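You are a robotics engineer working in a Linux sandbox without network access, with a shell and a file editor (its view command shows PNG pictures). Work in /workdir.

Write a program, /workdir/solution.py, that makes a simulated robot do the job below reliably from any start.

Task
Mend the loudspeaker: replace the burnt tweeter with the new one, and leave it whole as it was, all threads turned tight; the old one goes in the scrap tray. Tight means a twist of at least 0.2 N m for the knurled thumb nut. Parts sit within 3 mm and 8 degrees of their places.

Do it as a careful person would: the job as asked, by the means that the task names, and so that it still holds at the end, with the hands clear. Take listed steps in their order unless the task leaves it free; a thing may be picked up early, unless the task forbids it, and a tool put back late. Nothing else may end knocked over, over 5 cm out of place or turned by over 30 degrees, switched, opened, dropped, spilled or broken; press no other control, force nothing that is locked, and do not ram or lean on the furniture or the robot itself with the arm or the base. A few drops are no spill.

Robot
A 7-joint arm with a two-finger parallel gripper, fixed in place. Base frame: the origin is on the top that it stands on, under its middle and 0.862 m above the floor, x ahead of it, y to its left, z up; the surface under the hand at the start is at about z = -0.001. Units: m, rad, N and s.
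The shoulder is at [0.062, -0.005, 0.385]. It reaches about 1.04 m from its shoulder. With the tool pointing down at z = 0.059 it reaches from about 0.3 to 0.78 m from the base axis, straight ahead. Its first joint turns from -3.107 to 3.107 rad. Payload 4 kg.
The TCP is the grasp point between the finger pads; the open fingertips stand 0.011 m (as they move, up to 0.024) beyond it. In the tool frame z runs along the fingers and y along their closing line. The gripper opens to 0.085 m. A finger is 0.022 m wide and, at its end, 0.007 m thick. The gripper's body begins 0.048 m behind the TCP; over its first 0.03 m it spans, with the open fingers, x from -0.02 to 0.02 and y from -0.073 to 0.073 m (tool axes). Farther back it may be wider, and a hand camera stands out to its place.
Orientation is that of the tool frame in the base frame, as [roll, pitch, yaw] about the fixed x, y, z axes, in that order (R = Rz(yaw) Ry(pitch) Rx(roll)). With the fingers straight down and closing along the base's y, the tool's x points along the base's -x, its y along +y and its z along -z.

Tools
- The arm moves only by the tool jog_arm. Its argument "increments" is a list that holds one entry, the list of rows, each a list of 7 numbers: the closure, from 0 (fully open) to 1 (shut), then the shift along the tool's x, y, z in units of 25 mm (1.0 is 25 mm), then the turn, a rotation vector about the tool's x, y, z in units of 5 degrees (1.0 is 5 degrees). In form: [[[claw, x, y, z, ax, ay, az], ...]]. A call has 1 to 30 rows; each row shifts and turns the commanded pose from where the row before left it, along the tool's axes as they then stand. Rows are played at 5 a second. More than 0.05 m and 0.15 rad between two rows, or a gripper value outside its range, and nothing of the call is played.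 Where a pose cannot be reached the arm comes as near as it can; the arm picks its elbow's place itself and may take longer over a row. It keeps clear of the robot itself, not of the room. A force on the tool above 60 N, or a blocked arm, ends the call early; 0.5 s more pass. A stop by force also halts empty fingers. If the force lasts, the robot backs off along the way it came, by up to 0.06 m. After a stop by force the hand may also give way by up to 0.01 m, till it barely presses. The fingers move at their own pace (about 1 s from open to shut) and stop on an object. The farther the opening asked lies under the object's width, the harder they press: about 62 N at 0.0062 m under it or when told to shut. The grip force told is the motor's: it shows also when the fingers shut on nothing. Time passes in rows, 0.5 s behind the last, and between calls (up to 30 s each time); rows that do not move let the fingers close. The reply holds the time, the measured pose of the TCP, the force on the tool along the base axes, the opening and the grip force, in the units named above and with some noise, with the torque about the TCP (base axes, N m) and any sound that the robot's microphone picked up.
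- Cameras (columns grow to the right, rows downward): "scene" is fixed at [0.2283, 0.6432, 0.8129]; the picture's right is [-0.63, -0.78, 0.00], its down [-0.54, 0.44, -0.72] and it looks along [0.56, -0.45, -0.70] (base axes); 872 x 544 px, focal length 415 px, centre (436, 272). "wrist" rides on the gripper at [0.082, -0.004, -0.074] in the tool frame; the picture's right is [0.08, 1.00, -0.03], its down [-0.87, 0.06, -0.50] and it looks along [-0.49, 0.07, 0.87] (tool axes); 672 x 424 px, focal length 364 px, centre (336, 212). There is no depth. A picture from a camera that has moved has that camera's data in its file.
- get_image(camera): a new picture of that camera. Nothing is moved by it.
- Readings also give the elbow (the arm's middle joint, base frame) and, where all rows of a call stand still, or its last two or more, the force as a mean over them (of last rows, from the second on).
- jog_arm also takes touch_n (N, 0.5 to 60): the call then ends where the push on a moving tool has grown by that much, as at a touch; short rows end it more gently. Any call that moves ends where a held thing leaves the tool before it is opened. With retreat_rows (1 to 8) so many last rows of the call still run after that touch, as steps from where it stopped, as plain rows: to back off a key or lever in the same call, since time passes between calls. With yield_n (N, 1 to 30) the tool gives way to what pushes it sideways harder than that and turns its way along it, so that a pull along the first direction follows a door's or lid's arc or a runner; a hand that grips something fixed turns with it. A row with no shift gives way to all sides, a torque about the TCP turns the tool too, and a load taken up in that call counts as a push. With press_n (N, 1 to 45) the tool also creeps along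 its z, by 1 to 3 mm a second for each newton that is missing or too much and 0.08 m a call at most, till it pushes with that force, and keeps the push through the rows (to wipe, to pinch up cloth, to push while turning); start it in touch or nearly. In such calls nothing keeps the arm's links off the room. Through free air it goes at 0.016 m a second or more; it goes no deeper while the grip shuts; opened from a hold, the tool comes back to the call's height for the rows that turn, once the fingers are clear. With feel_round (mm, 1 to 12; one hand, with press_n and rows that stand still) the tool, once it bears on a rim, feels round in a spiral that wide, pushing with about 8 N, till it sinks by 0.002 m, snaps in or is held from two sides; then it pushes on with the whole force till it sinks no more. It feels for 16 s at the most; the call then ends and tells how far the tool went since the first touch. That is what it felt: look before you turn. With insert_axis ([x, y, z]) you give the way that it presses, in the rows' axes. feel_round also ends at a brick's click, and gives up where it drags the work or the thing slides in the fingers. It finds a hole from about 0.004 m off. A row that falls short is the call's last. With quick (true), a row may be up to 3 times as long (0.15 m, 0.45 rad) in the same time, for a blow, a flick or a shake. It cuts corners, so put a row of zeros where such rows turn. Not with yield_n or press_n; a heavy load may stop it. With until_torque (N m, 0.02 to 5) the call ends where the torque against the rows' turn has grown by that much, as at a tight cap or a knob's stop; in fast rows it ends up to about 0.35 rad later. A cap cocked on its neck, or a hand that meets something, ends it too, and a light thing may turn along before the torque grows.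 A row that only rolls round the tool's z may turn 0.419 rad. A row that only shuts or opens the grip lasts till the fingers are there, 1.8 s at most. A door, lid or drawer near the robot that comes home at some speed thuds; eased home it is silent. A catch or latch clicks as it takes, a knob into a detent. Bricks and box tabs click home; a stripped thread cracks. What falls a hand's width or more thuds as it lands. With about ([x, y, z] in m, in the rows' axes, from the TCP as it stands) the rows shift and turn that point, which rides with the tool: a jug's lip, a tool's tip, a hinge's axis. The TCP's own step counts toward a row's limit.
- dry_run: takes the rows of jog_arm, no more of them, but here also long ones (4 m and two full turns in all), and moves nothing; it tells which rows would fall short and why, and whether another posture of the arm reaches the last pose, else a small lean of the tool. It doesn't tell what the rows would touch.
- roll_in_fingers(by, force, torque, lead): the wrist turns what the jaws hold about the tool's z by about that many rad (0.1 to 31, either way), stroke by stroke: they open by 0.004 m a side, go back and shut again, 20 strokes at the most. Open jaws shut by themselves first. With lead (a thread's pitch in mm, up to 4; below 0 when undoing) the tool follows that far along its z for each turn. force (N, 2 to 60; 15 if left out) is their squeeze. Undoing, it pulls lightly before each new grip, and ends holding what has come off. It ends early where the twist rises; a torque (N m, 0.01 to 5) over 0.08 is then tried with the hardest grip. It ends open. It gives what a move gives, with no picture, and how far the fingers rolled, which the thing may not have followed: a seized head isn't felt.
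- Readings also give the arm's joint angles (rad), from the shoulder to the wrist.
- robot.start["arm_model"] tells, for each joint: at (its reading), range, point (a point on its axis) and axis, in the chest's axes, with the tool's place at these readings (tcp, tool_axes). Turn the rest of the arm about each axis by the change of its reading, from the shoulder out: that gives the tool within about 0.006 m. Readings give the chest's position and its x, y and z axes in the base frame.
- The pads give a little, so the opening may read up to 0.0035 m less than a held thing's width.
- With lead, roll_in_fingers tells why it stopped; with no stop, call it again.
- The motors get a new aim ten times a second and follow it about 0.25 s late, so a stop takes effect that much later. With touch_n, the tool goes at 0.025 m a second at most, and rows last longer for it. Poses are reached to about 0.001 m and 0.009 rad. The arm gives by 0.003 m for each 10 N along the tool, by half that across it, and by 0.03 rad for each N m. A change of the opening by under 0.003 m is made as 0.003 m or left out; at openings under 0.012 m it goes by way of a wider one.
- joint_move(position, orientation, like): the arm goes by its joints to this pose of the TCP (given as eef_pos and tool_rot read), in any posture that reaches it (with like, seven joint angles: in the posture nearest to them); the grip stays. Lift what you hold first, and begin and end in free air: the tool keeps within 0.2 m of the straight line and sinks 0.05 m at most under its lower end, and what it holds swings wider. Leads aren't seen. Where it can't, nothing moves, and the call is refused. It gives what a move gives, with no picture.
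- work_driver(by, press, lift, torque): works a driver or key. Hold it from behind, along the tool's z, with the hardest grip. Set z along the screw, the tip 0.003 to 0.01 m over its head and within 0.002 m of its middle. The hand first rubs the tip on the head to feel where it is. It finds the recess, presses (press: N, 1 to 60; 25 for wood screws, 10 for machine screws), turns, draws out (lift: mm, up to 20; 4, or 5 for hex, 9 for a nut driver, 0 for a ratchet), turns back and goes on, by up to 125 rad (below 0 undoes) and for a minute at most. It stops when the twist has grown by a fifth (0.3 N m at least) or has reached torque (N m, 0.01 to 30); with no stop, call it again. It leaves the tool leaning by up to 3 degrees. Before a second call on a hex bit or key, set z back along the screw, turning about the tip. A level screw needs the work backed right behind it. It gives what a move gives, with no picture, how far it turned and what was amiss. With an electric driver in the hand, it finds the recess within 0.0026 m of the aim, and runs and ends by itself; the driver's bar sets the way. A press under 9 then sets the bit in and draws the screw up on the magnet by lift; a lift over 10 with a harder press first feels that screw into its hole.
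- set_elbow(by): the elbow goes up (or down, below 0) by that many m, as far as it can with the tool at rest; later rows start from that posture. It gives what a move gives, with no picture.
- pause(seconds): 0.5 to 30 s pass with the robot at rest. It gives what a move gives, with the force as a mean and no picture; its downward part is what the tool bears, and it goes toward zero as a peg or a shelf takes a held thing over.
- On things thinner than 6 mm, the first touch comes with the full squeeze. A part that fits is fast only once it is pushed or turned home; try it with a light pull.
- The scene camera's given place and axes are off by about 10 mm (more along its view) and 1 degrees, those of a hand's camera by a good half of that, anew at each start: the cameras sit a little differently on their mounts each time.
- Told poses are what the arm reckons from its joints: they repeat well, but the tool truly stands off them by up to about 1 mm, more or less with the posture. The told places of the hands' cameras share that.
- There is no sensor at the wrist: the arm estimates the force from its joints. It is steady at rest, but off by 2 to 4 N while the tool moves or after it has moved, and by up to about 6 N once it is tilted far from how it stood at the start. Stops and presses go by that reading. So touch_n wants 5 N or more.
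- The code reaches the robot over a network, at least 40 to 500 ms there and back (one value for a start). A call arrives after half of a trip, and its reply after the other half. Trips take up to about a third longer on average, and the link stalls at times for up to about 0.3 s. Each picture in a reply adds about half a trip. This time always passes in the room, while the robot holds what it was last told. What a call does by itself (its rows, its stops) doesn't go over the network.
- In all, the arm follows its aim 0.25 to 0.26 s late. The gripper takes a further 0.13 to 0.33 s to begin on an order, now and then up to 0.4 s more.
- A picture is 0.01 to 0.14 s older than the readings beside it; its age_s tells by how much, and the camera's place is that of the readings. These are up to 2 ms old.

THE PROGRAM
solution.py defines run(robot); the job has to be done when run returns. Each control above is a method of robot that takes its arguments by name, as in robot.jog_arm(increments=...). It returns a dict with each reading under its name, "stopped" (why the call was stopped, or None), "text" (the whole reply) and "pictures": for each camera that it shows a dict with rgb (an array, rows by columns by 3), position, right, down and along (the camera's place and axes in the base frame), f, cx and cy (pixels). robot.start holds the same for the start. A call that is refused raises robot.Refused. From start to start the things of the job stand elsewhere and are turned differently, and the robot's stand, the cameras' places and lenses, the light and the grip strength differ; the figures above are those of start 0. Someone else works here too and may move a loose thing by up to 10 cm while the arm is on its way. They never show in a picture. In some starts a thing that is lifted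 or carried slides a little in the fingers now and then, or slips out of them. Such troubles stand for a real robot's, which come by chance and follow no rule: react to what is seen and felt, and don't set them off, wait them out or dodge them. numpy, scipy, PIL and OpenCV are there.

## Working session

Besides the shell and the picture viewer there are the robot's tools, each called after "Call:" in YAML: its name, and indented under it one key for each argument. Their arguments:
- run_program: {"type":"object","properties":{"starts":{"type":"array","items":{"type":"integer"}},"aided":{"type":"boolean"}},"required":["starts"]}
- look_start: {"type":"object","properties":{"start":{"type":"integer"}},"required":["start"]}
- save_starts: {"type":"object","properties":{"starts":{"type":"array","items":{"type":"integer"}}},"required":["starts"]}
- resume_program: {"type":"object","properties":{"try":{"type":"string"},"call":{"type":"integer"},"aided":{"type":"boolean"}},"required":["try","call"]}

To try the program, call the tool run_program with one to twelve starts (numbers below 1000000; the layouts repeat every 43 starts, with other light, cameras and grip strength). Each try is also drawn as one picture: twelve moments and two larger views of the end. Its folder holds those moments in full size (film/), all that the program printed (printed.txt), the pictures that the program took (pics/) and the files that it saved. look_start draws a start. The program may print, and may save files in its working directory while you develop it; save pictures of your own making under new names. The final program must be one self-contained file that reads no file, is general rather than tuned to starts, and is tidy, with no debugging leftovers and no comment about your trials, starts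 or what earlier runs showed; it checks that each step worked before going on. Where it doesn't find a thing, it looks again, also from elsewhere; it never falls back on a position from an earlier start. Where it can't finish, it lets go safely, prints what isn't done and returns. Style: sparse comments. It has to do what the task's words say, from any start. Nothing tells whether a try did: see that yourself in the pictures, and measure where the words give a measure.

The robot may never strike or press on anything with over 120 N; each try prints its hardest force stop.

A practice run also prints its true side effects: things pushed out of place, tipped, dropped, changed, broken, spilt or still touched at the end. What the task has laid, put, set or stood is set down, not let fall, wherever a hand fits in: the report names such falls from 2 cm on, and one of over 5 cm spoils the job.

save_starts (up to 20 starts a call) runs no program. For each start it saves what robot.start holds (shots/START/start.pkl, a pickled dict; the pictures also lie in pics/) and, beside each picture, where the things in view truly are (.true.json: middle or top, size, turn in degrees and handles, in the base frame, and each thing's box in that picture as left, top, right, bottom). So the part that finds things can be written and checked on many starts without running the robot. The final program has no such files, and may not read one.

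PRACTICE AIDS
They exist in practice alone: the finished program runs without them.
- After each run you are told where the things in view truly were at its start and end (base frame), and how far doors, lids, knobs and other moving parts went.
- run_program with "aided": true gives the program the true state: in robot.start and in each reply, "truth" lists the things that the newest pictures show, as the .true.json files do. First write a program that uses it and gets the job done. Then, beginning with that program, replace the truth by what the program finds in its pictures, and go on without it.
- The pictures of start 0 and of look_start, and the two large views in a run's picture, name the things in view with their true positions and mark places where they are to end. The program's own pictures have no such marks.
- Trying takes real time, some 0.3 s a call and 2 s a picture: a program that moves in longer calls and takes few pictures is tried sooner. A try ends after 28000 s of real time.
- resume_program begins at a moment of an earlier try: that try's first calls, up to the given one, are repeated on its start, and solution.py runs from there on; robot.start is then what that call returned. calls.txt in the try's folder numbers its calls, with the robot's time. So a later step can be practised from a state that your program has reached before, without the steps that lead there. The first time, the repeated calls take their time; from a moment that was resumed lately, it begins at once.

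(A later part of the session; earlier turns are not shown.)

Call:
run_program:
  starts: [12,15,20,24,28,21,22,25,26,27,29,30]
  aided: true

```text
start 12: the program ran to its end; ended at 1128 s after 559 calls; force stops 0; side effects: none; picture: runs/020_start12/film.png
truly, at the start (base frame, m): bookshelf loudspeaker cabinet middle [0.609, -0.046, 0.063], turned -178.0 degrees; new tweeter middle [0.34, -0.097, 0.02], turned -146.0 degrees; tweeter clamp bracket middle [0.544, -0.049, 0.109], turned -178.0 degrees; knurled thumb nut middle [0.542, -0.002, 0.119], turned 120.0 degrees; knurled thumb nut middle [0.546, -0.096, 0.119], turned -177.0 degrees; burnt tweeter middle [0.544, -0.049, 0.105], turned -178.0 degrees; scrap tray top [0.801, -0.094, 0.008], turned 175.0 degrees; power valve middle [0.365, -0.274, 0.024], turned -120.0 degrees; power valve middle [0.324, -0.232, 0.024], turned -73.0 degrees; valve tester middle [0.173, -0.363, 0.061], turned 177.0 degrees; power valve middle [0.431, -0.238, 0.024], turned -57.0 degrees; valve tester cord middle [0.362, -0.519, 0.011]; loudspeaker leaflet middle [0.62, -0.458, 0.135], turned 177.0 degrees; compact disc middle [0.532, -0.259, -0.005], turned -76.0 degrees
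truly, at the end (base frame, m): bookshelf loudspeaker cabinet middle [0.611, -0.049, 0.063], turned -177.0 degrees; new tweeter middle [0.546, -0.053, 0.105], turned -131.0 degrees; tweeter clamp bracket middle [0.547, -0.053, 0.108], turned -178.0 degrees; knurled thumb nut middle [0.544, -0.005, 0.118], turned 97.0 degrees; knurled thumb nut middle [0.548, -0.099, 0.118], turned -1.0 degrees; burnt tweeter middle [0.803, -0.097, 0.024], turned -174.0 degrees; scrap tray top [0.802, -0.095, 0.008], turned 175.0 degrees; repair board middle [0.6, -0.063, -0.001], turned 177.0 degrees; power valve middle [0.431, -0.238, 0.024], turned -57.0 degrees; power valve middle [0.324, -0.232, 0.024], turned -73.0 degrees; power valve middle [0.365, -0.274, 0.024], turned -120.0 degrees; compact disc middle [0.532, -0.259, -0.005], turned -76.0 degrees; carbon record brush middle [0.635, -0.234, 0.013], turned -8.0 degrees; velvet record pad middle [0.636, -0.334, 0.013], turned 4.0 degrees; scrap tray middle [0.802, -0.095, 0.016], turned 175.0 degrees; remote stop key middle [0.723, -0.283, 0.012], slid to -0.0 (shut 0.0, open 0.002)
truly, parts that move: remote stop key slides from 0 (shut) to 2 (open) mm: -0 at the start, -0 to -0 on the way, -0 at the end; remote next key slides from 0 (shut) to 2 (open) mm: -0 at the start, -0 to -0 on the way, -0 at the end; remote track three key slides from 0 (shut) to 2 (open) mm: -0 at the start, -0 to -0 on the way, -0 at the end; remote track six key slides from 0 (shut) to 2 (open) mm: -0 at the start, -0 to -0 on the way, -0 at the end; remote pause key slides from 0 (shut) to 2 (open) mm: -0 at the start, -0 to -0 on the way, -0 at the end; remote track five key slides from 0 (shut) to 2 (open) mm: -0 at the start, -0 to -0 on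 the way, -0 at the end; remote track eight key slides from 0 (shut) to 2 (open) mm: -0 at the start, -0 to -0 on the way, -0 at the end; valve tester test key slides from 0 (shut) to 2 (open) mm: -0 at the start, -0 to -0 on the way, -0 at the end
The new tweeter is fitted, the thumb nuts are tight, and the burnt tweeter is in the tray.

start 15: the program ran to its end; ended at 1126 s after 547 calls; force stops 0; side effects: none; picture: runs/020_start15/film.png
truly, at the start (base frame, m): bookshelf loudspeaker cabinet middle [0.601, -0.088, 0.064], turned -180.0 degrees; new tweeter middle [0.354, -0.054, 0.017], turned 115.0 degrees; tweeter clamp bracket middle [0.531, -0.089, 0.113], turned -180.0 degrees; knurled thumb nut middle [0.531, -0.039, 0.123], turned -180.0 degrees; knurled thumb nut middle [0.532, -0.139, 0.123], turned -180.0 degrees; burnt tweeter middle [0.531, -0.089, 0.109], turned -180.0 degrees; scrap tray top [0.825, -0.124, 0.004], turned 101.0 degrees; power valve middle [0.345, -0.217, 0.023], turned -65.0 degrees; power valve middle [0.3, -0.239, 0.023], turned -152.0 degrees; compact disc middle [0.456, -0.278, -0.009], turned -53.0 degrees; carbon record brush middle [0.611, -0.259, 0.01], turned -17.0 degrees; power valve middle [0.256, -0.184, 0.023], turned -72.0 degrees; repair board middle [0.617, -0.059, -0.005], turned 175.0 degrees; loudspeaker leaflet middle [0.587, -0.501, 0.145], turned 174.0 degrees; velvet record pad middle [0.618, -0.385, 0.01], turned 15.0 degrees; remote stop key middle [0.702, -0.313, 0.01], slid to -0.0 (shut 0.0, open 0.002)
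truly, at the end (base frame, m): bookshelf loudspeaker cabinet middle [0.601, -0.089, 0.064], turned -180.0 degrees; new tweeter middle [0.532, -0.089, 0.109], turned 154.0 degrees; tweeter clamp bracket middle [0.532, -0.09, 0.113], turned -180.0 degrees; knurled thumb nut middle [0.532, -0.039, 0.123], turned -135.0 degrees; knurled thumb nut middle [0.532, -0.139, 0.123], turned -146.0 degrees; burnt tweeter middle [0.825, -0.126, 0.021], turned -180.0 degrees; scrap tray top [0.826, -0.125, 0.004], turned 101.0 degrees; repair board middle [0.617, -0.059, -0.005], turned 175.0 degrees; power valve middle [0.345, -0.217, 0.023], turned -65.0 degrees; compact disc middle [0.456, -0.278, -0.009], turned -53.0 degrees; power valve middle [0.3, -0.239, 0.023], turned -152.0 degrees; power valve middle [0.256, -0.184, 0.023], turned -72.0 degrees; scrap tray middle [0.826, -0.125, 0.012], turned 101.0 degrees; velvet record pad middle [0.618, -0.385, 0.01], turned 15.0 degrees; work bench middle drawer middle [0.512, -0.14, -0.145], slid to 0.0 (shut 0.0, open 0.377); remote control middle [0.773, -0.315, -0.001], turned 104.0 degrees
truly, parts that move: remote stop key slides from 0 (shut) to 2 (open) mm: -0 at the start, -0 to -0 on the way, -0 at the end; remote next key slides from 0 (shut) to 2 (open) mm: -0 at the start, -0 to -0 on the way, -0 at the end; remote track three key slides from 0 (shut) to 2 (open) mm: -0 at the start, -0 to -0 on the way, -0 at the end; remote pause key slides from 0 (shut) to 2 (open) mm: -0 at the start, -0 to -0 on the way, -0 at the end; remote play key slides from 0 (shut) to 2 (open) mm: -0 at the start, -0 to -0 on the way, -0 at the end; remote track six key slides from 0 (shut) to 2 (open) mm: -0 at the start, -0 to -0 on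 the way, -0 at the end; work bench middle drawer slides from 0 (shut) to 377 (open) mm: 0 at the start, 0 to 0 on the way, 0 at the end; valve tester test key slides from 0 (shut) to 2 (open) mm: -0 at the start, -0 to -0 on the way, -0 at the end
The new tweeter is fitted, the thumb nuts are tight, and the burnt tweeter is in the tray.

start 20: the program ran to its end; ended at 1134 s after 551 calls; force stops 0; side effects: none; picture: runs/020_start20/film.png
truly, at the start (base frame, m): bookshelf loudspeaker cabinet middle [0.65, 0.06, 0.078], turned -162.0 degrees; new tweeter middle [0.434, 0.028, 0.027], turned 91.0 degrees; tweeter clamp bracket middle [0.582, 0.038, 0.131], turned -162.0 degrees; knurled thumb nut middle [0.566, 0.087, 0.142], turned -162.0 degrees; knurled thumb nut middle [0.597, -0.011, 0.143], turned -6.0 degrees; burnt tweeter middle [0.582, 0.038, 0.127], turned -162.0 degrees; scrap tray top [0.88, 0.038, 0.012], turned 6.0 degrees; power valve middle [0.512, -0.217, 0.029], turned -71.0 degrees; power valve middle [0.414, -0.195, 0.029], turned -47.0 degrees; power valve middle [0.453, -0.14, 0.029], turned -73.0 degrees; valve tester test key middle [0.27, -0.3, 0.075], slid to -0.0 (shut 0.0, open 0.002); compact disc middle [0.599, -0.177, -0.001], turned -99.0 degrees; valve tester middle [0.285, -0.343, 0.068], turned -173.0 degrees; loudspeaker leaflet middle [0.756, -0.355, 0.146], turned -173.0 degrees; valve tester cord middle [0.51, -0.47, 0.015]
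truly, at the end (base frame, m): bookshelf loudspeaker cabinet middle [0.65, 0.061, 0.078], turned -163.0 degrees; new tweeter middle [0.582, 0.04, 0.127], turned 160.0 degrees; tweeter clamp bracket middle [0.583, 0.041, 0.131], turned -163.0 degrees; knurled thumb nut middle [0.567, 0.089, 0.142], turned 146.0 degrees; knurled thumb nut middle [0.597, -0.009, 0.142], turned 22.0 degrees; burnt tweeter middle [0.89, 0.025, 0.031], turned -163.0 degrees; scrap tray top [0.88, 0.038, 0.012], turned 6.0 degrees; repair board middle [0.656, 0.046, 0.003], turned -173.0 degrees; power valve middle [0.453, -0.14, 0.029], turned -73.0 degrees; power valve middle [0.414, -0.195, 0.029], turned -47.0 degrees; power valve middle [0.512, -0.217, 0.029], turned -71.0 degrees; compact disc middle [0.599, -0.177, -0.001], turned -99.0 degrees; carbon record brush middle [0.771, -0.115, 0.017], turned -9.0 degrees; work bench middle drawer middle [0.621, -0.041, -0.131], slid to 0.0 (shut 0.0, open 0.36)
truly, parts that move: valve tester test key slides from 0 (shut) to 2 (open) mm: -0 at the start, -0 to -0 on the way, -0 at the end; work bench middle drawer slides from 0 (shut) to 360 (open) mm: 0 at the start, 0 to 0 on the way, 0 at the end; remote stop key slides from 0 (shut) to 2 (open) mm: -0 at the start, -0 to -0 on the way, -0 at the end; remote next key slides from 0 (shut) to 2 (open) mm: -0 at the start, -0 to -0 on the way, -0 at the end; work bench right drawer slides from 0 (shut) to 360 (open) mm: 0 at the start, 0 to 0 on the way, 0 at the end; remote track six key slides from 0 (shut) to 2 (open) mm: -0 at the start, -0 to -0 on the way, -0 at the end; remote track three key slides from 0 (shut) to 2 (open) mm: -0 at the start, -0 to -0 on the way, -0 at the end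; record washer suction lips slides from 0 (shut) to 3 (open) mm: -0 at the start, -0 to -0 on the way, -0 at the end
The new tweeter is fitted, the thumb nuts are tight, and the burnt tweeter is in the tray.

start 24: the program ran to its end; ended at 1256 s after 631 calls; force stops 0; side effects: none; picture: runs/020_start24/film.png
truly, at the start (base frame, m): bookshelf loudspeaker cabinet middle [0.048, -0.58, 0.069], turned -76.0 degrees; new tweeter middle [0.159, -0.817, 0.022], turned -27.0 degrees; tweeter clamp bracket middle [0.063, -0.644, 0.118], turned -76.0 degrees; knurled thumb nut middle [0.017, -0.655, 0.128], turned -76.0 degrees; knurled thumb nut middle [0.109, -0.632, 0.129], turned 85.0 degrees; burnt tweeter middle [0.063, -0.644, 0.114], turned -76.0 degrees; scrap tray top [0.081, -0.313, 0.009], turned 93.0 degrees; record washer suction lips middle [0.391, -0.174, 0.179], slid to -0.0 (shut 0.0, open 0.003); record washer suction arm middle [0.466, -0.168, 0.189], turned to 0.0 degrees (shut 0.0, open 54.0); loudspeaker leaflet middle [0.489, -0.478, 0.149], turned -84.0 degrees; remote play key middle [0.292, -0.368, 0.017], slid to -0.0 (shut 0.0, open 0.002); remote next key middle [0.274, -0.366, 0.017], slid to -0.0 (shut 0.0, open 0.002); remote track two key middle [0.295, -0.342, 0.017], slid to -0.0 (shut 0.0, open 0.002); remote track three key middle [0.278, -0.339, 0.017], slid to -0.0 (shut 0.0, open 0.002); remote back key middle [0.309, -0.37, 0.017], slid to -0.0 (shut 0.0, open 0.002); remote track one key middle [0.313, -0.344, 0.017], slid to -0.0 (shut 0.0, open 0.002)
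truly, at the end (base frame, m): bookshelf loudspeaker cabinet middle [0.046, -0.581, 0.069], turned -77.0 degrees; new tweeter middle [0.061, -0.645, 0.114], turned -34.0 degrees; tweeter clamp bracket middle [0.061, -0.646, 0.117], turned -77.0 degrees; knurled thumb nut middle [0.015, -0.656, 0.128], turned 134.0 degrees; knurled thumb nut middle [0.107, -0.634, 0.128], turned -12.0 degrees; burnt tweeter middle [0.08, -0.312, 0.026], turned -74.0 degrees; scrap tray top [0.081, -0.314, 0.009], turned 93.0 degrees; repair board middle [0.055, -0.553, 0.0], turned -85.0 degrees; power valve middle [0.233, -0.699, 0.028], turned 51.0 degrees; carbon record brush middle [0.259, -0.494, 0.014], turned 133.0 degrees; compact disc middle [0.281, -0.633, -0.004], turned 24.0 degrees; scrap tray middle [0.081, -0.314, 0.017], turned 93.0 degrees; remote stop key middle [0.271, -0.393, 0.017], slid to -0.0 (shut 0.0, open 0.002); remote pause key middle [0.289, -0.395, 0.017], slid to -0.0 (shut 0.0, open 0.002); remote next key middle [0.274, -0.366, 0.017], slid to -0.0 (shut 0.0, open 0.002); power valve middle [0.302, -0.797, 0.028], turned -30.0 degrees
truly, parts that move: record washer suction lips slides from 0 (shut) to 3 (open) mm: -0 at the start, -0 to -0 on the way, -0 at the end; record washer suction arm turns from 0 (shut) to 54 (open) degrees: 0 at the start, 0 to 0 on the way, 0 at the end; remote play key slides from 0 (shut) to 2 (open) mm: -0 at the start, -0 to -0 on the way, -0 at the end; remote next key slides from 0 (shut) to 2 (open) mm: -0 at the start, -0 to -0 on the way, -0 at the end; remote track two key slides from 0 (shut) to 2 (open) mm: -0 at the start, -0 to -0 on the way, -0 at the end; remote track three key slides from 0 (shut) to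 2 (open) mm: -0 at the start, -0 to -0 on the way, -0 at the end; remote back key slides from 0 (shut) to 2 (open) mm: -0 at the start, -0 to -0 on the way, -0 at the end; remote track one key slides from 0 (shut) to 2 (open) mm: -0 at the start, -0 to -0 on the way, -0 at the end
The new tweeter is fitted, the thumb nuts are tight, and the burnt tweeter is in the tray.

start 28: the program ran to its end; ended at 1071 s after 516 calls; force stops 0; side effects: none; picture: runs/020_start28/film.png
truly, at the start (base frame, m): bookshelf loudspeaker cabinet middle [0.284, 0.51, 0.07], turned 60.0 degrees; new tweeter middle [0.202, 0.628, 0.018], turned 57.0 degrees; tweeter clamp bracket middle [0.321, 0.575, 0.124], turned 60.0 degrees; knurled thumb nut middle [0.368, 0.548, 0.136], turned 60.0 degrees; knurled thumb nut middle [0.274, 0.602, 0.136], turned 60.0 degrees; burnt tweeter middle [0.321, 0.575, 0.12], turned 60.0 degrees; scrap tray top [0.109, 0.348, 0.003], turned -178.0 degrees; record washer suction lips middle [-0.218, 0.415, 0.175], slid to -0.0 (shut 0.0, open 0.003); record washer suction arm middle [-0.281, 0.458, 0.185], turned to 0.0 degrees (shut 0.0, open 54.0); record washer suction switch middle [-0.092, 0.271, 0.076], turned to -0.0 degrees (shut 0.0, open 36.0); record middle [-0.339, 0.251, 0.168], turned 145.0 degrees; remote track seven key middle [-0.056, 0.424, 0.011], slid to -0.0 (shut 0.0, open 0.002); record washer platter middle [-0.339, 0.251, 0.159], turned to 0.0 degrees (shut 0.0, open 360.0); remote track four key middle [-0.05, 0.449, 0.011], slid to -0.0 (shut 0.0, open 0.002); remote track eight key middle [-0.04, 0.42, 0.011], slid to -0.0 (shut 0.0, open 0.002); remote track one key middle [-0.043, 0.474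, 0.011], slid to -0.0 (shut 0.0, open 0.002)
truly, at the end (base frame, m): bookshelf loudspeaker cabinet middle [0.282, 0.509, 0.07], turned 60.0 degrees; new tweeter middle [0.319, 0.574, 0.12], turned 28.0 degrees; tweeter clamp bracket middle [0.319, 0.575, 0.124], turned 60.0 degrees; knurled thumb nut middle [0.366, 0.547, 0.135], turned -163.0 degrees; knurled thumb nut middle [0.272, 0.6, 0.136], turned 84.0 degrees; burnt tweeter middle [0.107, 0.348, 0.022], turned 103.0 degrees; scrap tray top [0.108, 0.348, 0.003], turned -178.0 degrees; repair board middle [0.269, 0.509, -0.005], turned 54.0 degrees; carbon record brush middle [0.086, 0.555, 0.009], turned -135.0 degrees; power valve middle [0.226, 0.754, 0.023], turned -156.0 degrees; scrap tray middle [0.108, 0.348, 0.011], turned -178.0 degrees; compact disc middle [0.099, 0.697, -0.009], turned 151.0 degrees; power valve middle [0.235, 0.813, 0.023], turned 106.0 degrees; remote stop key middle [0.003, 0.516, 0.011], slid to -0.0 (shut 0.0, open 0.002); remote next key middle [-0.004, 0.491, 0.011], slid to -0.0 (shut 0.0, open 0.002); remote pause key middle [-0.014, 0.52, 0.011], slid to -0.0 (shut 0.0, open 0.002)
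truly, parts that move: record washer suction lips slides from 0 (shut) to 3 (open) mm: -0 at the start, -0 to -0 on the way, -0 at the end; record washer suction arm turns from 0 (shut) to 54 (open) degrees: 0 at the start, 0 to 0 on the way, 0 at the end; record washer suction switch turns from 0 (shut) to 36 (open) degrees: -0 at the start, -0 to -0 on the way, -0 at the end; remote track seven key slides from 0 (shut) to 2 (open) mm: -0 at the start, -0 to -0 on the way, -0 at the end; record washer platter turns from 0 (shut) to 360 (open) degrees: 0 at the start, 0 to 0 on the way, 0 at the end; remote track four key slides from 0 (shut) to 2 (open) mm: -0 at the start, -0 to -0 on the way, -0 at the end; remote track eight key slides from 0 (shut) to 2 (open) mm: -0 at the start, -0 to -0 on the way, -0 at the end; remote track one key slides from 0 (shut) to 2 (open) mm: -0 at the start, -0 to -0 on the way, -0 at the end
The new tweeter is fitted, the thumb nuts are tight, and the burnt tweeter is in the tray.

start 21: the program ran to its end; ended at 1245 s after 583 calls; force stops 0; side effects: none; picture: runs/020_start21/film.png
truly, at the start (base frame, m): bookshelf loudspeaker cabinet middle [0.683, -0.017, 0.072], turned 167.0 degrees; new tweeter middle [0.493, 0.061, 0.026], turned 75.0 degrees; tweeter clamp bracket middle [0.614, -0.002, 0.121], turned 167.0 degrees; knurled thumb nut middle [0.625, 0.047, 0.131], turned 167.0 degrees; knurled thumb nut middle [0.603, -0.052, 0.131], turned 167.0 degrees; burnt tweeter middle [0.614, -0.002, 0.117], turned 167.0 degrees; scrap tray top [0.887, -0.058, 0.013], turned 59.0 degrees; power valve middle [0.456, -0.229, 0.032], turned -51.0 degrees; power valve middle [0.4, -0.236,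 0.032], turned -95.0 degrees; compact disc middle [0.566, -0.275, 0.001], turned -146.0 degrees; repair board middle [0.66, -0.022, 0.004], turned 179.0 degrees; loudspeaker leaflet middle [0.669, -0.454, 0.152], turned 179.0 degrees
truly, at the end (base frame, m): bookshelf loudspeaker cabinet middle [0.682, -0.02, 0.072], turned 168.0 degrees; new tweeter middle [0.614, -0.005, 0.117], turned -58.0 degrees; tweeter clamp bracket middle [0.614, -0.004, 0.12], turned 167.0 degrees; knurled thumb nut middle [0.625, 0.045, 0.131], turned 134.0 degrees; knurled thumb nut middle [0.603, -0.054, 0.131], turned 137.0 degrees; burnt tweeter middle [0.905, -0.057, 0.03], turned 154.0 degrees; scrap tray top [0.887, -0.059, 0.013], turned 59.0 degrees; repair board middle [0.659, -0.023, 0.004], turned 179.0 degrees; power valve middle [0.456, -0.229, 0.032], turned -51.0 degrees; compact disc middle [0.566, -0.275, 0.001], turned -146.0 degrees; carbon record brush middle [0.734, -0.242, 0.014], turned 37.0 degrees; remote stop key middle [0.78, -0.27, 0.019], slid to -0.0 (shut 0.0, open 0.002); scrap tray middle [0.887, -0.059, 0.02], turned 59.0 degrees; remote next key middle [0.805, -0.262, 0.019], slid to -0.0 (shut 0.0, open 0.002); remote pause key middle [0.786, -0.286, 0.019], slid to -0.0 (shut 0.0, open 0.002); remote track three key middle [0.831, -0.253, 0.019], slid to -0.0 (shut 0.0, open 0.002)
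truly, parts that move: remote stop key slides from 0 (shut) to 2 (open) mm: -0 at the start, -0 to -0 on the way, -0 at the end; remote next key slides from 0 (shut) to 2 (open) mm: -0 at the start, -0 to -0 on the way, -0 at the end; remote track three key slides from 0 (shut) to 2 (open) mm: -0 at the start, -0 to -0 on the way, -0 at the end; remote track six key slides from 0 (shut) to 2 (open) mm: -0 at the start, -0 to -0 on the way, -0 at the end; remote play key slides from 0 (shut) to 2 (open) mm: -0 at the start, -0 to -0 on the way, -0 at the end; remote pause key slides from 0 (shut) to 2 (open) mm: -0 at the start, -0 to -0 on the way, -0 at the end; remote open key slides from 0 (shut) to 2 (open) mm: -0 at the start, -0 to -0 on the way, -0 at the end; work bench middle drawer slides from 0 (shut) to 370 (open) mm: 0 at the start, 0 to 0 on the way, 0 at the end
The new tweeter is fitted, the thumb nuts are tight, and the burnt tweeter is in the tray.

start 22: the program ran to its end; ended at 1028 s after 567 calls; force stops 0; side effects: spare valve tipped; ls cabinet on the floor; ls tweeter on the floor; ls plate on the floor; ls nut1 on the floor; ls nut2 on the floor; picture: runs/020_start22/film.png
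truly, at the start (base frame, m): bookshelf loudspeaker cabinet middle [0.667, 0.171, 0.062], turned -161.0 degrees; new tweeter middle [0.405, 0.135, 0.019], turned 94.0 degrees; tweeter clamp bracket middle [0.61, 0.151, 0.107], turned -161.0 degrees; knurled thumb nut middle [0.596, 0.192, 0.117], turned -1.0 degrees; knurled thumb nut middle [0.625, 0.11, 0.116], turned -161.0 degrees; burnt tweeter middle [0.61, 0.151, 0.103], turned -161.0 degrees; scrap tray top [0.888, 0.219, 0.007], turned 63.0 degrees; repair board middle [0.662, 0.2, -0.001], turned -165.0 degrees; power valve middle [0.555, -0.012, 0.024], turned -68.0 degrees; power valve middle [0.472, -0.063, 0.024], turned -79.0 degrees
truly, at the end (base frame, m): bookshelf loudspeaker cabinet middle [0.608, 0.71, -0.703], turned 90.0 degrees; burnt tweeter middle [0.89, 0.217, 0.023], turned -145.0 degrees; scrap tray top [0.889, 0.219, 0.007], turned 63.0 degrees; power valve middle [0.423, -0.075, 0.024], turned -66.0 degrees; power valve middle [0.472, -0.063, 0.024], turned -79.0 degrees; power valve middle [0.51, -0.038, 0.005], turned -58.0 degrees; repair board middle [0.663, 0.2, -0.001], turned -165.0 degrees
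truly, parts that move: remote stop key slides from 0 (shut) to 2 (open) mm: -0 at the start, -0 to -0 on the way, -0 at the end; remote next key slides from 0 (shut) to 2 (open) mm: -0 at the start, -0 to -0 on the way, -0 at the end; remote track three key slides from 0 (shut) to 2 (open) mm: -0 at the start, -0 to -0 on the way, -0 at the end; remote pause key slides from 0 (shut) to 2 (open) mm: -0 at the start, -0 to -0 on the way, -0 at the end; remote track six key slides from 0 (shut) to 2 (open) mm: -0 at the start, -0 to -0 on the way, -0 at the end; remote play key slides from 0 (shut) to 2 (open) mm: -0 at the start, -0 to -0 on the way, -0 at the end; work bench middle drawer slides from 0 (shut) to 338 (open) mm: 0 at the start, 0 to 0 on the way, 0 at the end; valve tester test key slides from 0 (shut) to 2 (open) mm: -0 at the start, -0 to -0 on the way, -0 at the end
Stopped: the loudspeaker was lost from sight. Not done: the last check.

start 25: the program ran to its end; ended at 1369 s after 798 calls; force stops 0; side effects: none; picture: runs/020_start25/film.png
truly, at the start (base frame, m): bookshelf loudspeaker cabinet middle [0.588, 0.049, 0.071], turned 176.0 degrees; new tweeter middle [0.407, 0.067, 0.021], turned -39.0 degrees; tweeter clamp bracket middle [0.528, 0.054, 0.123], turned 176.0 degrees; knurled thumb nut middle [0.531, 0.097, 0.135], turned 96.0 degrees; knurled thumb nut middle [0.525, 0.01, 0.133], turned 176.0 degrees; burnt tweeter middle [0.528, 0.054, 0.118], turned 176.0 degrees; scrap tray top [0.841, 0.066, 0.007], turned -170.0 degrees; valve tester test key middle [0.242, -0.272, 0.067], slid to -0.0 (shut 0.0, open 0.002); valve tester middle [0.257, -0.314, 0.061], turned -172.0 degrees; power valve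 middle [0.334, -0.172, 0.023], turned -70.0 degrees; power valve middle [0.4, -0.161, 0.023], turned -60.0 degrees; power valve middle [0.526, -0.133, 0.023], turned -81.0 degrees; valve tester cord middle [0.473, -0.431, 0.011]
truly, at the end (base frame, m): bookshelf loudspeaker cabinet middle [0.59, 0.051, 0.071], turned 174.0 degrees; new tweeter middle [0.529, 0.057, 0.118], turned -166.0 degrees; tweeter clamp bracket middle [0.529, 0.057, 0.122], turned 173.0 degrees; knurled thumb nut middle [0.534, 0.1, 0.133], turned 88.0 degrees; knurled thumb nut middle [0.525, 0.014, 0.134], turned -110.0 degrees; burnt tweeter middle [0.841, 0.064, 0.025], turned 174.0 degrees; scrap tray top [0.842, 0.065, 0.007], turned -170.0 degrees; power valve middle [0.526, -0.133, 0.023], turned -81.0 degrees; repair board middle [0.622, 0.067, -0.002], turned -172.0 degrees; power valve middle [0.4, -0.161, 0.023], turned -60.0 degrees; power valve middle [0.334, -0.172, 0.023], turned -70.0 degrees; compact disc middle [0.619, -0.169, -0.006], turned -124.0 degrees; carbon record brush middle [0.727, -0.087, 0.007], turned 10.0 degrees; work bench middle drawer middle [0.573, -0.019, -0.13], slid to 0.0 (shut 0.0, open 0.344); valve tester test key middle [0.242, -0.272, 0.067], slid to -0.0 (shut 0.0, open 0.002)
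truly, parts that move: valve tester test key slides from 0 (shut) to 2 (open) mm: -0 at the start, -0 to -0 on the way, -0 at the end; remote stop key slides from 0 (shut) to 2 (open) mm: -0 at the start, -0 to -0 on the way, -0 at the end; work bench middle drawer slides from 0 (shut) to 344 (open) mm: 0 at the start, 0 to 0 on the way, 0 at the end; remote next key slides from 0 (shut) to 2 (open) mm: -0 at the start, -0 to -0 on the way, -0 at the end; remote pause key slides from 0 (shut) to 2 (open) mm: -0 at the start, -0 to -0 on the way, -0 at the end; remote play key slides from 0 (shut) to 2 (open) mm: -0 at the start, -0 to -0 on the way, -0 at the end; remote track three key slides from 0 (shut) to 2 (open) mm: -0 at the start, -0 to -0 on the way, -0 at the end; remote track six key slides from 0 (shut) to 2 (open) mm: -0 at the start, -0 to -0 on the way, -0 at the end
The new tweeter is fitted, the thumb nuts are tight, and the burnt tweeter is in the tray.

start 26: the program ran to its end; ended at 848 s after 456 calls; force stops 0; side effects: none; picture: runs/020_start26/film.png
truly, at the start (base frame, m): bookshelf loudspeaker cabinet middle [0.536, 0.074, 0.067], turned -178.0 degrees; new tweeter middle [0.322, -0.056, 0.02], turned 27.0 degrees; tweeter clamp bracket middle [0.462, 0.071, 0.117], turned -178.0 degrees; knurled thumb nut middle [0.46, 0.124, 0.128], turned -176.0 degrees; knurled thumb nut middle [0.464, 0.018, 0.127], turned -178.0 degrees; burnt tweeter middle [0.462, 0.071, 0.113], turned -178.0 degrees; scrap tray top [0.779, 0.036, 0.006], turned 14.0 degrees
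truly, at the end (base frame, m): bookshelf loudspeaker cabinet middle [0.535, 0.075, 0.067], turned -178.0 degrees; new tweeter middle [0.462, 0.073, 0.113], turned 44.0 degrees; tweeter clamp bracket middle [0.462, 0.073, 0.117], turned -178.0 degrees; knurled thumb nut middle [0.46, 0.126, 0.127], turned -88.0 degrees; knurled thumb nut middle [0.463, 0.02, 0.127], turned 152.0 degrees; burnt tweeter middle [0.778, 0.035, 0.024], turned 178.0 degrees; scrap tray top [0.779, 0.036, 0.006], turned 14.0 degrees; repair board middle [0.57, 0.063, -0.002], turned -177.0 degrees; power valve middle [0.275, -0.112, 0.026], turned -36.0 degrees; power valve middle [0.373, -0.157, 0.026], turned -133.0 degrees; power valve middle [0.412, -0.205, 0.026], turned -74.0 degrees; compact disc middle [0.504, -0.175, -0.006], turned -133.0 degrees; carbon record brush middle [0.711, -0.107, 0.011], turned 8.0 degrees
truly, parts that move: remote stop key slides from 0 (shut) to 2 (open) mm: -0 at the start, -0 to -0 on the way, -0 at the end; remote next key slides from 0 (shut) to 2 (open) mm: -0 at the start, -0 to -0 on the way, -0 at the end; remote pause key slides from 0 (shut) to 2 (open) mm: -0 at the start, -0 to -0 on the way, -0 at the end; work bench middle drawer slides from 0 (shut) to 379 (open) mm: 0 at the start, 0 to 0 on the way, 0 at the end; valve tester test key slides from 0 (shut) to 2 (open) mm: -0 at the start, -0 to -0 on the way, -0 at the end; valve tester power switch turns from 0 (shut) to 36 (open) degrees: -0 at the start, -0 to -0 on the way, -0 at the end; remote track six key slides from 0 (shut) to 2 (open) mm: -0 at the start, -0 to -0 on the way, -0 at the end; remote track three key slides from 0 (shut) to 2 (open) mm: -0 at the start, -0 to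 -0 on the way, -0 at the end
The new tweeter is fitted, the thumb nuts are tight, and the burnt tweeter is in the tray.

start 27: the program ran to its end; ended at 1118 s after 654 calls; force stops 0; side effects: none; picture: runs/020_start27/film.png
truly, at the start (base frame, m): bookshelf loudspeaker cabinet middle [0.671, 0.004, 0.073], turned 158.0 degrees; new tweeter middle [0.482, -0.041, 0.025], turned -73.0 degrees; tweeter clamp bracket middle [0.604, 0.03, 0.123], turned 158.0 degrees; knurled thumb nut middle [0.623, 0.078, 0.133], turned 158.0 degrees; knurled thumb nut middle [0.585, -0.018, 0.134], turned 38.0 degrees; burnt tweeter middle [0.604, 0.03, 0.119], turned 158.0 degrees; scrap tray top [0.895, -0.039, 0.012], turned -159.0 degrees; power valve middle [0.517, -0.211, 0.031], turned -70.0 degrees; power valve middle [0.391, -0.236, 0.031], turned -96.0 degrees; power valve middle [0.368, -0.147, 0.031], turned -68.0 degrees; compact disc middle [0.597, -0.25, 0.0], turned -91.0 degrees; loudspeaker leaflet middle [0.704, -0.438, 0.153], turned 177.0 degrees; carbon record brush middle [0.732, -0.2, 0.014], turned -9.0 degrees
truly, at the end (base frame, m): bookshelf loudspeaker cabinet middle [0.671, 0.003, 0.073], turned 158.0 degrees; new tweeter middle [0.605, 0.03, 0.119], turned 58.0 degrees; tweeter clamp bracket middle [0.605, 0.03, 0.122], turned 158.0 degrees; knurled thumb nut middle [0.624, 0.078, 0.133], turned -80.0 degrees; knurled thumb nut middle [0.585, -0.018, 0.133], turned -156.0 degrees; burnt tweeter middle [0.9, -0.056, 0.03], turned 150.0 degrees; scrap tray top [0.896, -0.04, 0.012], turned -160.0 degrees; repair board middle [0.68, 0.002, 0.003], turned 177.0 degrees; power valve middle [0.517, -0.211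, 0.031], turned -70.0 degrees; carbon record brush middle [0.732, -0.2, 0.014], turned -9.0 degrees; power valve middle [0.368, -0.147, 0.031], turned -68.0 degrees; scrap tray middle [0.896, -0.04, 0.02], turned -160.0 degrees; compact disc middle [0.597, -0.25, 0.0], turned -91.0 degrees; power valve middle [0.391, -0.236, 0.031], turned -96.0 degrees; work bench middle drawer middle [0.611, -0.085, -0.135], slid to 0.0 (shut 0.0, open 0.374)
truly, parts that move: remote stop key slides from 0 (shut) to 2 (open) mm: -0 at the start, -0 to -0 on the way, -0 at the end; work bench middle drawer slides from 0 (shut) to 374 (open) mm: 0 at the start, 0 to 0 on the way, 0 at the end; remote next key slides from 0 (shut) to 2 (open) mm: -0 at the start, -0 to -0 on the way, -0 at the end; valve tester test key slides from 0 (shut) to 2 (open) mm: -0 at the start, -0 to -0 on the way, -0 at the end; record washer suction lips slides from 0 (shut) to 3 (open) mm: -0 at the start, -0 to -0 on the way, -0 at the end; remote track six key slides from 0 (shut) to 2 (open) mm: -0 at the start, -0 to -0 on the way, -0 at the end; remote track three key slides from 0 (shut) to 2 (open) mm: -0 at the start, -0 to -0 on the way, -0 at the end; remote track five key slides from 0 (shut) to 2 (open) mm: -0 at the start, -0 to -0 on the way, -0 at the end
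The new tweeter is fitted, the thumb nuts are tight, and the burnt tweeter is in the tray.

start 29: the program ran to its end; ended at 896 s after 514 calls; force stops 0; side effects: none; picture: runs/020_start29/film.png
truly, at the start (base frame, m): bookshelf loudspeaker cabinet middle [0.59, -0.126, 0.075], turned 166.0 degrees; new tweeter middle [0.331, -0.141, 0.025], turned -39.0 degrees; tweeter clamp bracket middle [0.522, -0.109, 0.126], turned 166.0 degrees; knurled thumb nut middle [0.535, -0.061, 0.137], turned 166.0 degrees; knurled thumb nut middle [0.51, -0.158, 0.138], turned -116.0 degrees; burnt tweeter middle [0.522, -0.109, 0.122], turned 166.0 degrees; scrap tray top [0.787, -0.252, 0.011], turned -102.0 degrees; repair board middle [0.598, -0.153, 0.003], turned 168.0 degrees; power valve middle [0.4, -0.306, 0.028], turned -153.0 degrees; carbon record brush middle [0.606, -0.326, 0.016], turned 4.0 degrees; power valve middle [0.334, -0.293, 0.028], turned -147.0 degrees; compact disc middle [0.502, -0.318, -0.001], turned -102.0 degrees
truly, at the end (base frame, m): bookshelf loudspeaker cabinet middle [0.591, -0.124, 0.075], turned 165.0 degrees; new tweeter middle [0.523, -0.107, 0.122], turned -9.0 degrees; tweeter clamp bracket middle [0.523, -0.106, 0.126], turned 165.0 degrees; knurled thumb nut middle [0.537, -0.058, 0.137], turned -139.0 degrees; knurled thumb nut middle [0.511, -0.155, 0.137], turned -30.0 degrees; burnt tweeter middle [0.788, -0.254, 0.029], turned 162.0 degrees; scrap tray top [0.788, -0.252, 0.01], turned -102.0 degrees; repair board middle [0.599, -0.152, 0.003], turned 168.0 degrees; power valve middle [0.4, -0.306, 0.028], turned -153.0 degrees; power valve middle [0.334, -0.293, 0.028], turned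 -147.0 degrees; compact disc middle [0.502, -0.318, -0.001], turned -102.0 degrees; power valve middle [0.258, -0.258, 0.028], turned -59.0 degrees; carbon record brush middle [0.606, -0.326, 0.016], turned 4.0 degrees; scrap tray middle [0.788, -0.252, 0.018], turned -102.0 degrees
truly, parts that move: remote stop key slides from 0 (shut) to 2 (open) mm: -0 at the start, -0 to -0 on the way, -0 at the end; remote next key slides from 0 (shut) to 2 (open) mm: -0 at the start, -0 to -0 on the way, -0 at the end; remote pause key slides from 0 (shut) to 2 (open) mm: -0 at the start, -0 to -0 on the way, -0 at the end; remote play key slides from 0 (shut) to 2 (open) mm: -0 at the start, -0 to -0 on the way, -0 at the end; remote open key slides from 0 (shut) to 2 (open) mm: -0 at the start, -0 to -0 on the way, -0 at the end; remote track one key slides from 0 (shut) to 2 (open) mm: -0 at the start, -0 to -0 on the way, -0 at the end; work bench middle drawer slides from 0 (shut) to 341 (open) mm: 0 at the start, 0 to 0 on the way, 0 at the end; remote track three key slides from 0 (shut) to 2 (open) mm: -0 at the start, -0 to -0 on the way, -0 at the end
The new tweeter is fitted, the thumb nuts are tight, and the burnt tweeter is in the tray.

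start 30: the program ran to its end; ended at 1157 s after 589 calls; force stops 0; side effects: none; picture: runs/020_start30/film.png
truly, at the start (base frame, m): bookshelf loudspeaker cabinet middle [0.642, 0.004, 0.066], turned -169.0 degrees; new tweeter middle [0.443, 0.006, 0.023], turned -26.0 degrees; tweeter clamp bracket middle [0.578, -0.009, 0.112], turned -169.0 degrees; knurled thumb nut middle [0.569, 0.037, 0.122], turned -10.0 degrees; knurled thumb nut middle [0.588, -0.055, 0.122], turned -174.0 degrees; burnt tweeter middle [0.578, -0.009, 0.108], turned -169.0 degrees; scrap tray top [0.9, -0.012, 0.011], turned 29.0 degrees; power valve middle [0.538, -0.168, 0.028], turned -126.0 degrees; power valve middle [0.478, -0.182, 0.028], turned -58.0 degrees; power valve middle [0.4, -0.171, 0.028], turned -39.0 degrees; compact disc middle [0.611, -0.203, -0.001], turned -59.0 degrees
truly, at the end (base frame, m): bookshelf loudspeaker cabinet middle [0.638, -0.025, 0.066], turned 170.0 degrees; new tweeter middle [0.574, -0.014, 0.108], turned 78.0 degrees; tweeter clamp bracket middle [0.573, -0.014, 0.111], turned 169.0 degrees; knurled thumb nut middle [0.582, 0.033, 0.121], turned -115.0 degrees; knurled thumb nut middle [0.565, -0.06, 0.121], turned 79.0 degrees; burnt tweeter middle [0.901, -0.015, 0.027], turned -168.0 degrees; scrap tray top [0.901, -0.013, 0.01], turned 29.0 degrees; repair board middle [0.676, 0.021, 0.003], turned -179.0 degrees; power valve middle [0.538, -0.168, 0.028], turned -126.0 degrees; power valve middle [0.478, -0.182, 0.028], turned -58.0 degrees; power valve middle [0.4, -0.171, 0.028], turned -39.0 degrees; compact disc middle [0.611, -0.203, -0.001], turned -59.0 degrees; carbon record brush middle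 [0.737, -0.158, 0.015], turned 9.0 degrees; work bench middle drawer middle [0.618, -0.057, -0.124], slid to 0.0 (shut 0.0, open 0.341); velvet record pad middle [0.756, -0.256, 0.015], turned -14.0 degrees; scrap tray middle [0.901, -0.013, 0.018], turned 29.0 degrees
truly, parts that move: work bench middle drawer slides from 0 (shut) to 341 (open) mm: 0 at the start, 0 to 0 on the way, 0 at the end; valve tester test key slides from 0 (shut) to 2 (open) mm: -0 at the start, -0 to -0 on the way, -0 at the end; remote stop key slides from 0 (shut) to 2 (open) mm: -0 at the start, -0 to -0 on the way, -0 at the end; remote next key slides from 0 (shut) to 2 (open) mm: -0 at the start, -0 to -0 on the way, -0 at the end; record washer suction lips slides from 0 (shut) to 3 (open) mm: -0 at the start, -0 to -0 on the way, -0 at the end; remote track three key slides from 0 (shut) to 2 (open) mm: -0 at the start, -0 to -0 on the way, -0 at the end; remote track six key slides from 0 (shut) to 2 (open) mm: -0 at the start, -0 to -0 on the way, -0 at the end; remote track two key slides from 0 (shut) to 2 (open) mm: -0 at the start, -0 to -0 on the way, -0 at the end
The new tweeter is fitted, the thumb nuts are tight, and the burnt tweeter is in the tray.
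```

```bash
cd /workdir && python3 sm.py 020 2>&1 | head -150
```

```text
== 12 1127s 559c F74 [end] put -1.4 -0.3 0.1 1.7 -0.7 -0.8 0.4 0.7 | pull 6 6 2 1 | tw 0:34/0.06 1:34/0.03 0:38/0.04 1:39/-0.04 0:43/0.05 1:45/0.33 0:46/0.56 1:45/0.56 0:46/0.69
    184:SLID -0.0087 0.0011; 288:feel
== 15 1126s 547c F32 [end] put -0.5 0.3 -1.3 0.1 0.1 -1.2 0.5 0.7 | pull 8 2 7 3 | tw 0:34/0.01 1:34/0.07 0:38/0.04 1:40/0.25 0:44/0.24 1:46/0.32 0:49/0.29
    196:new tq0.73
== 20 1134s 551c F57 [end] put 0.0 -0.1 -0.2 0.4 -0.4 -1.2 0.7 0.5 | pull 16 5 4 5 4 | tw 0:34/0.05 1:34/0.12 0:38/0.04 1:40/0.26 0:42/0.35 1:42/0.31 0:47/0.38
== 21 1245s 583c F37 [end] put -1.1 0.1 1.1 0.1 -0.6 0.3 -0.2 -0.3 0.8 0.5 | pull 17 2 20 3 | tw 0:33/-0.01 1:33/0.02 0:37/0.05 1:38/0.05 0:41/0.07 1:43/0.33 0:43/0.56 1:44/0.69 0:44/0.71
    91:thumb nut is not where it was set down; 166:SLID 0.0025 -0.0003; 173:thumb nut is not where it was set down; 319:feel; 582:brackq0.71
== 22 1028s 567c F64 [end] put -0.1 0.3 -0.4 1.2 -0.4 -1.0 0.2 0.1 | pull 2 13 2 | tw 0:34/0.09 1:34/-0.01 0:38/0.08 1:39/0.03 0:44/0.52 1:40/0.37 0:48/0.57 1:42/0.29
    509:cabinq0.21; 552:thud, thud; 553:cabinq0.18; 557:cabinq0.07; 561:cabinq0.14; 565:cabinq0.22
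== 24 1256s 631c F96 [end] put -0.9 -1.5 0.2 1.9 -1.3 -0.8 0.2 0.6 | pull 14 19 -1 1 | tw 0:34/-0.03 1:34/0.02 0:39/0.01 1:39/0.09 0:44/0.15 1:44/0.60 0:44/0.56 1:46/0.54 0:45/0.56
    167:SLIP; 167:TROUBLE a move was cut short (stopped in row; 175:brackq0.38; 193:SLIP; 193:thud; 193:TROUBLE a move was cut short (stopped in row; 201:brackq0.28; 252:SLID full 0.0048 0.0086; 277:thumbq0.18; 302:feel
== 25 1369s 798c F58 [end] put -0.2 0.3 -0.5 0.6 -0.3 -0.6 0.1 0.2 | pull 2 2 | tw 0:33/-0.00 1:33/0.04 0:38/0.45 1:39/0.28 0:43/0.28 1:44/0.21 0:46/0.35 1:49/0.31 0:51/0.40 1:51/0.17 0:56/0.32 1:53/0.23 0:60/0.33 1:55/0.34
== 26 848s 456c F64 [end] put 0.6 0.3 -0.5 0.7 -0.2 -0.6 -0.5 -0.3 | pull 5 1 6 1 | tw 0:33/0.07 1:35/0.32 0:34/0.59 1:35/0.60 0:35/0.67
    284:feelX
== 27 1118s 654c F51 [end] put -1.5 -1.5 -0.3 0.8 -0.9 -1.0 0.5 0.8 | pull 16 17 2 5 1 | tw 0:33/0.01 1:33/0.06 0:36/-0.07 1:37/0.05 0:40/0.02 1:41/-0.04 0:44/0.03 1:46/0.47 0:49/0.33 1:51/0.36 0:54/0.43
    207:new tq0.65; 248:feelX
== 28 1071s 516c F98 [end] put -0.5 -0.5 0.7 1.8 7.7 7.2 7.2 -1.7 -0.9 0.2 -0.0 | pull 1 0 | tw 0:34/0.02 1:33/-0.04 0:39/0.32 1:37/0.56 0:39/1.09 1:37/0.64
    178:new tq0.65; 186:SLID full 0.0002 0.014; 192:feelX; 193:new tweeter did not go down into place; 201:feelX; 202:new tweeter did not go down into place; 210:feelX; 211:new tweeter did not go down into place; 219:new tq0.36; 231:new tq0.73; 515:thumbq0.73
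== 29 896s 514c F74 [end] put -0.3 -1.0 -1.3 0.2 -0.4 -1.2 0.5 0.5 | pull 17 1 1 | tw 0:33/0.03 1:34/-0.02 0:38/0.06 1:38/0.06 0:41/0.59 1:40/0.56 0:42/1.09 1:40/0.93
    213:thumbq0.74; 225:feel; 264:thumbq0.72
== 30 1157s 589c F86 [end] put -0.8 -0.7 -0.1 1.4 -0.7 -0.9 1.1 0.8 | pull 9 1 14 2 | tw 0:34/0.08 1:34/-0.05 0:38/0.07 1:39/-0.03 0:43/0.00 1:44/0.03 0:48/0.14 1:48/0.67 0:48/0.66 1:49/0.79 0:49/0.69
    193:new tq0.56; 281:feelX; 580:cabinq0.21
```

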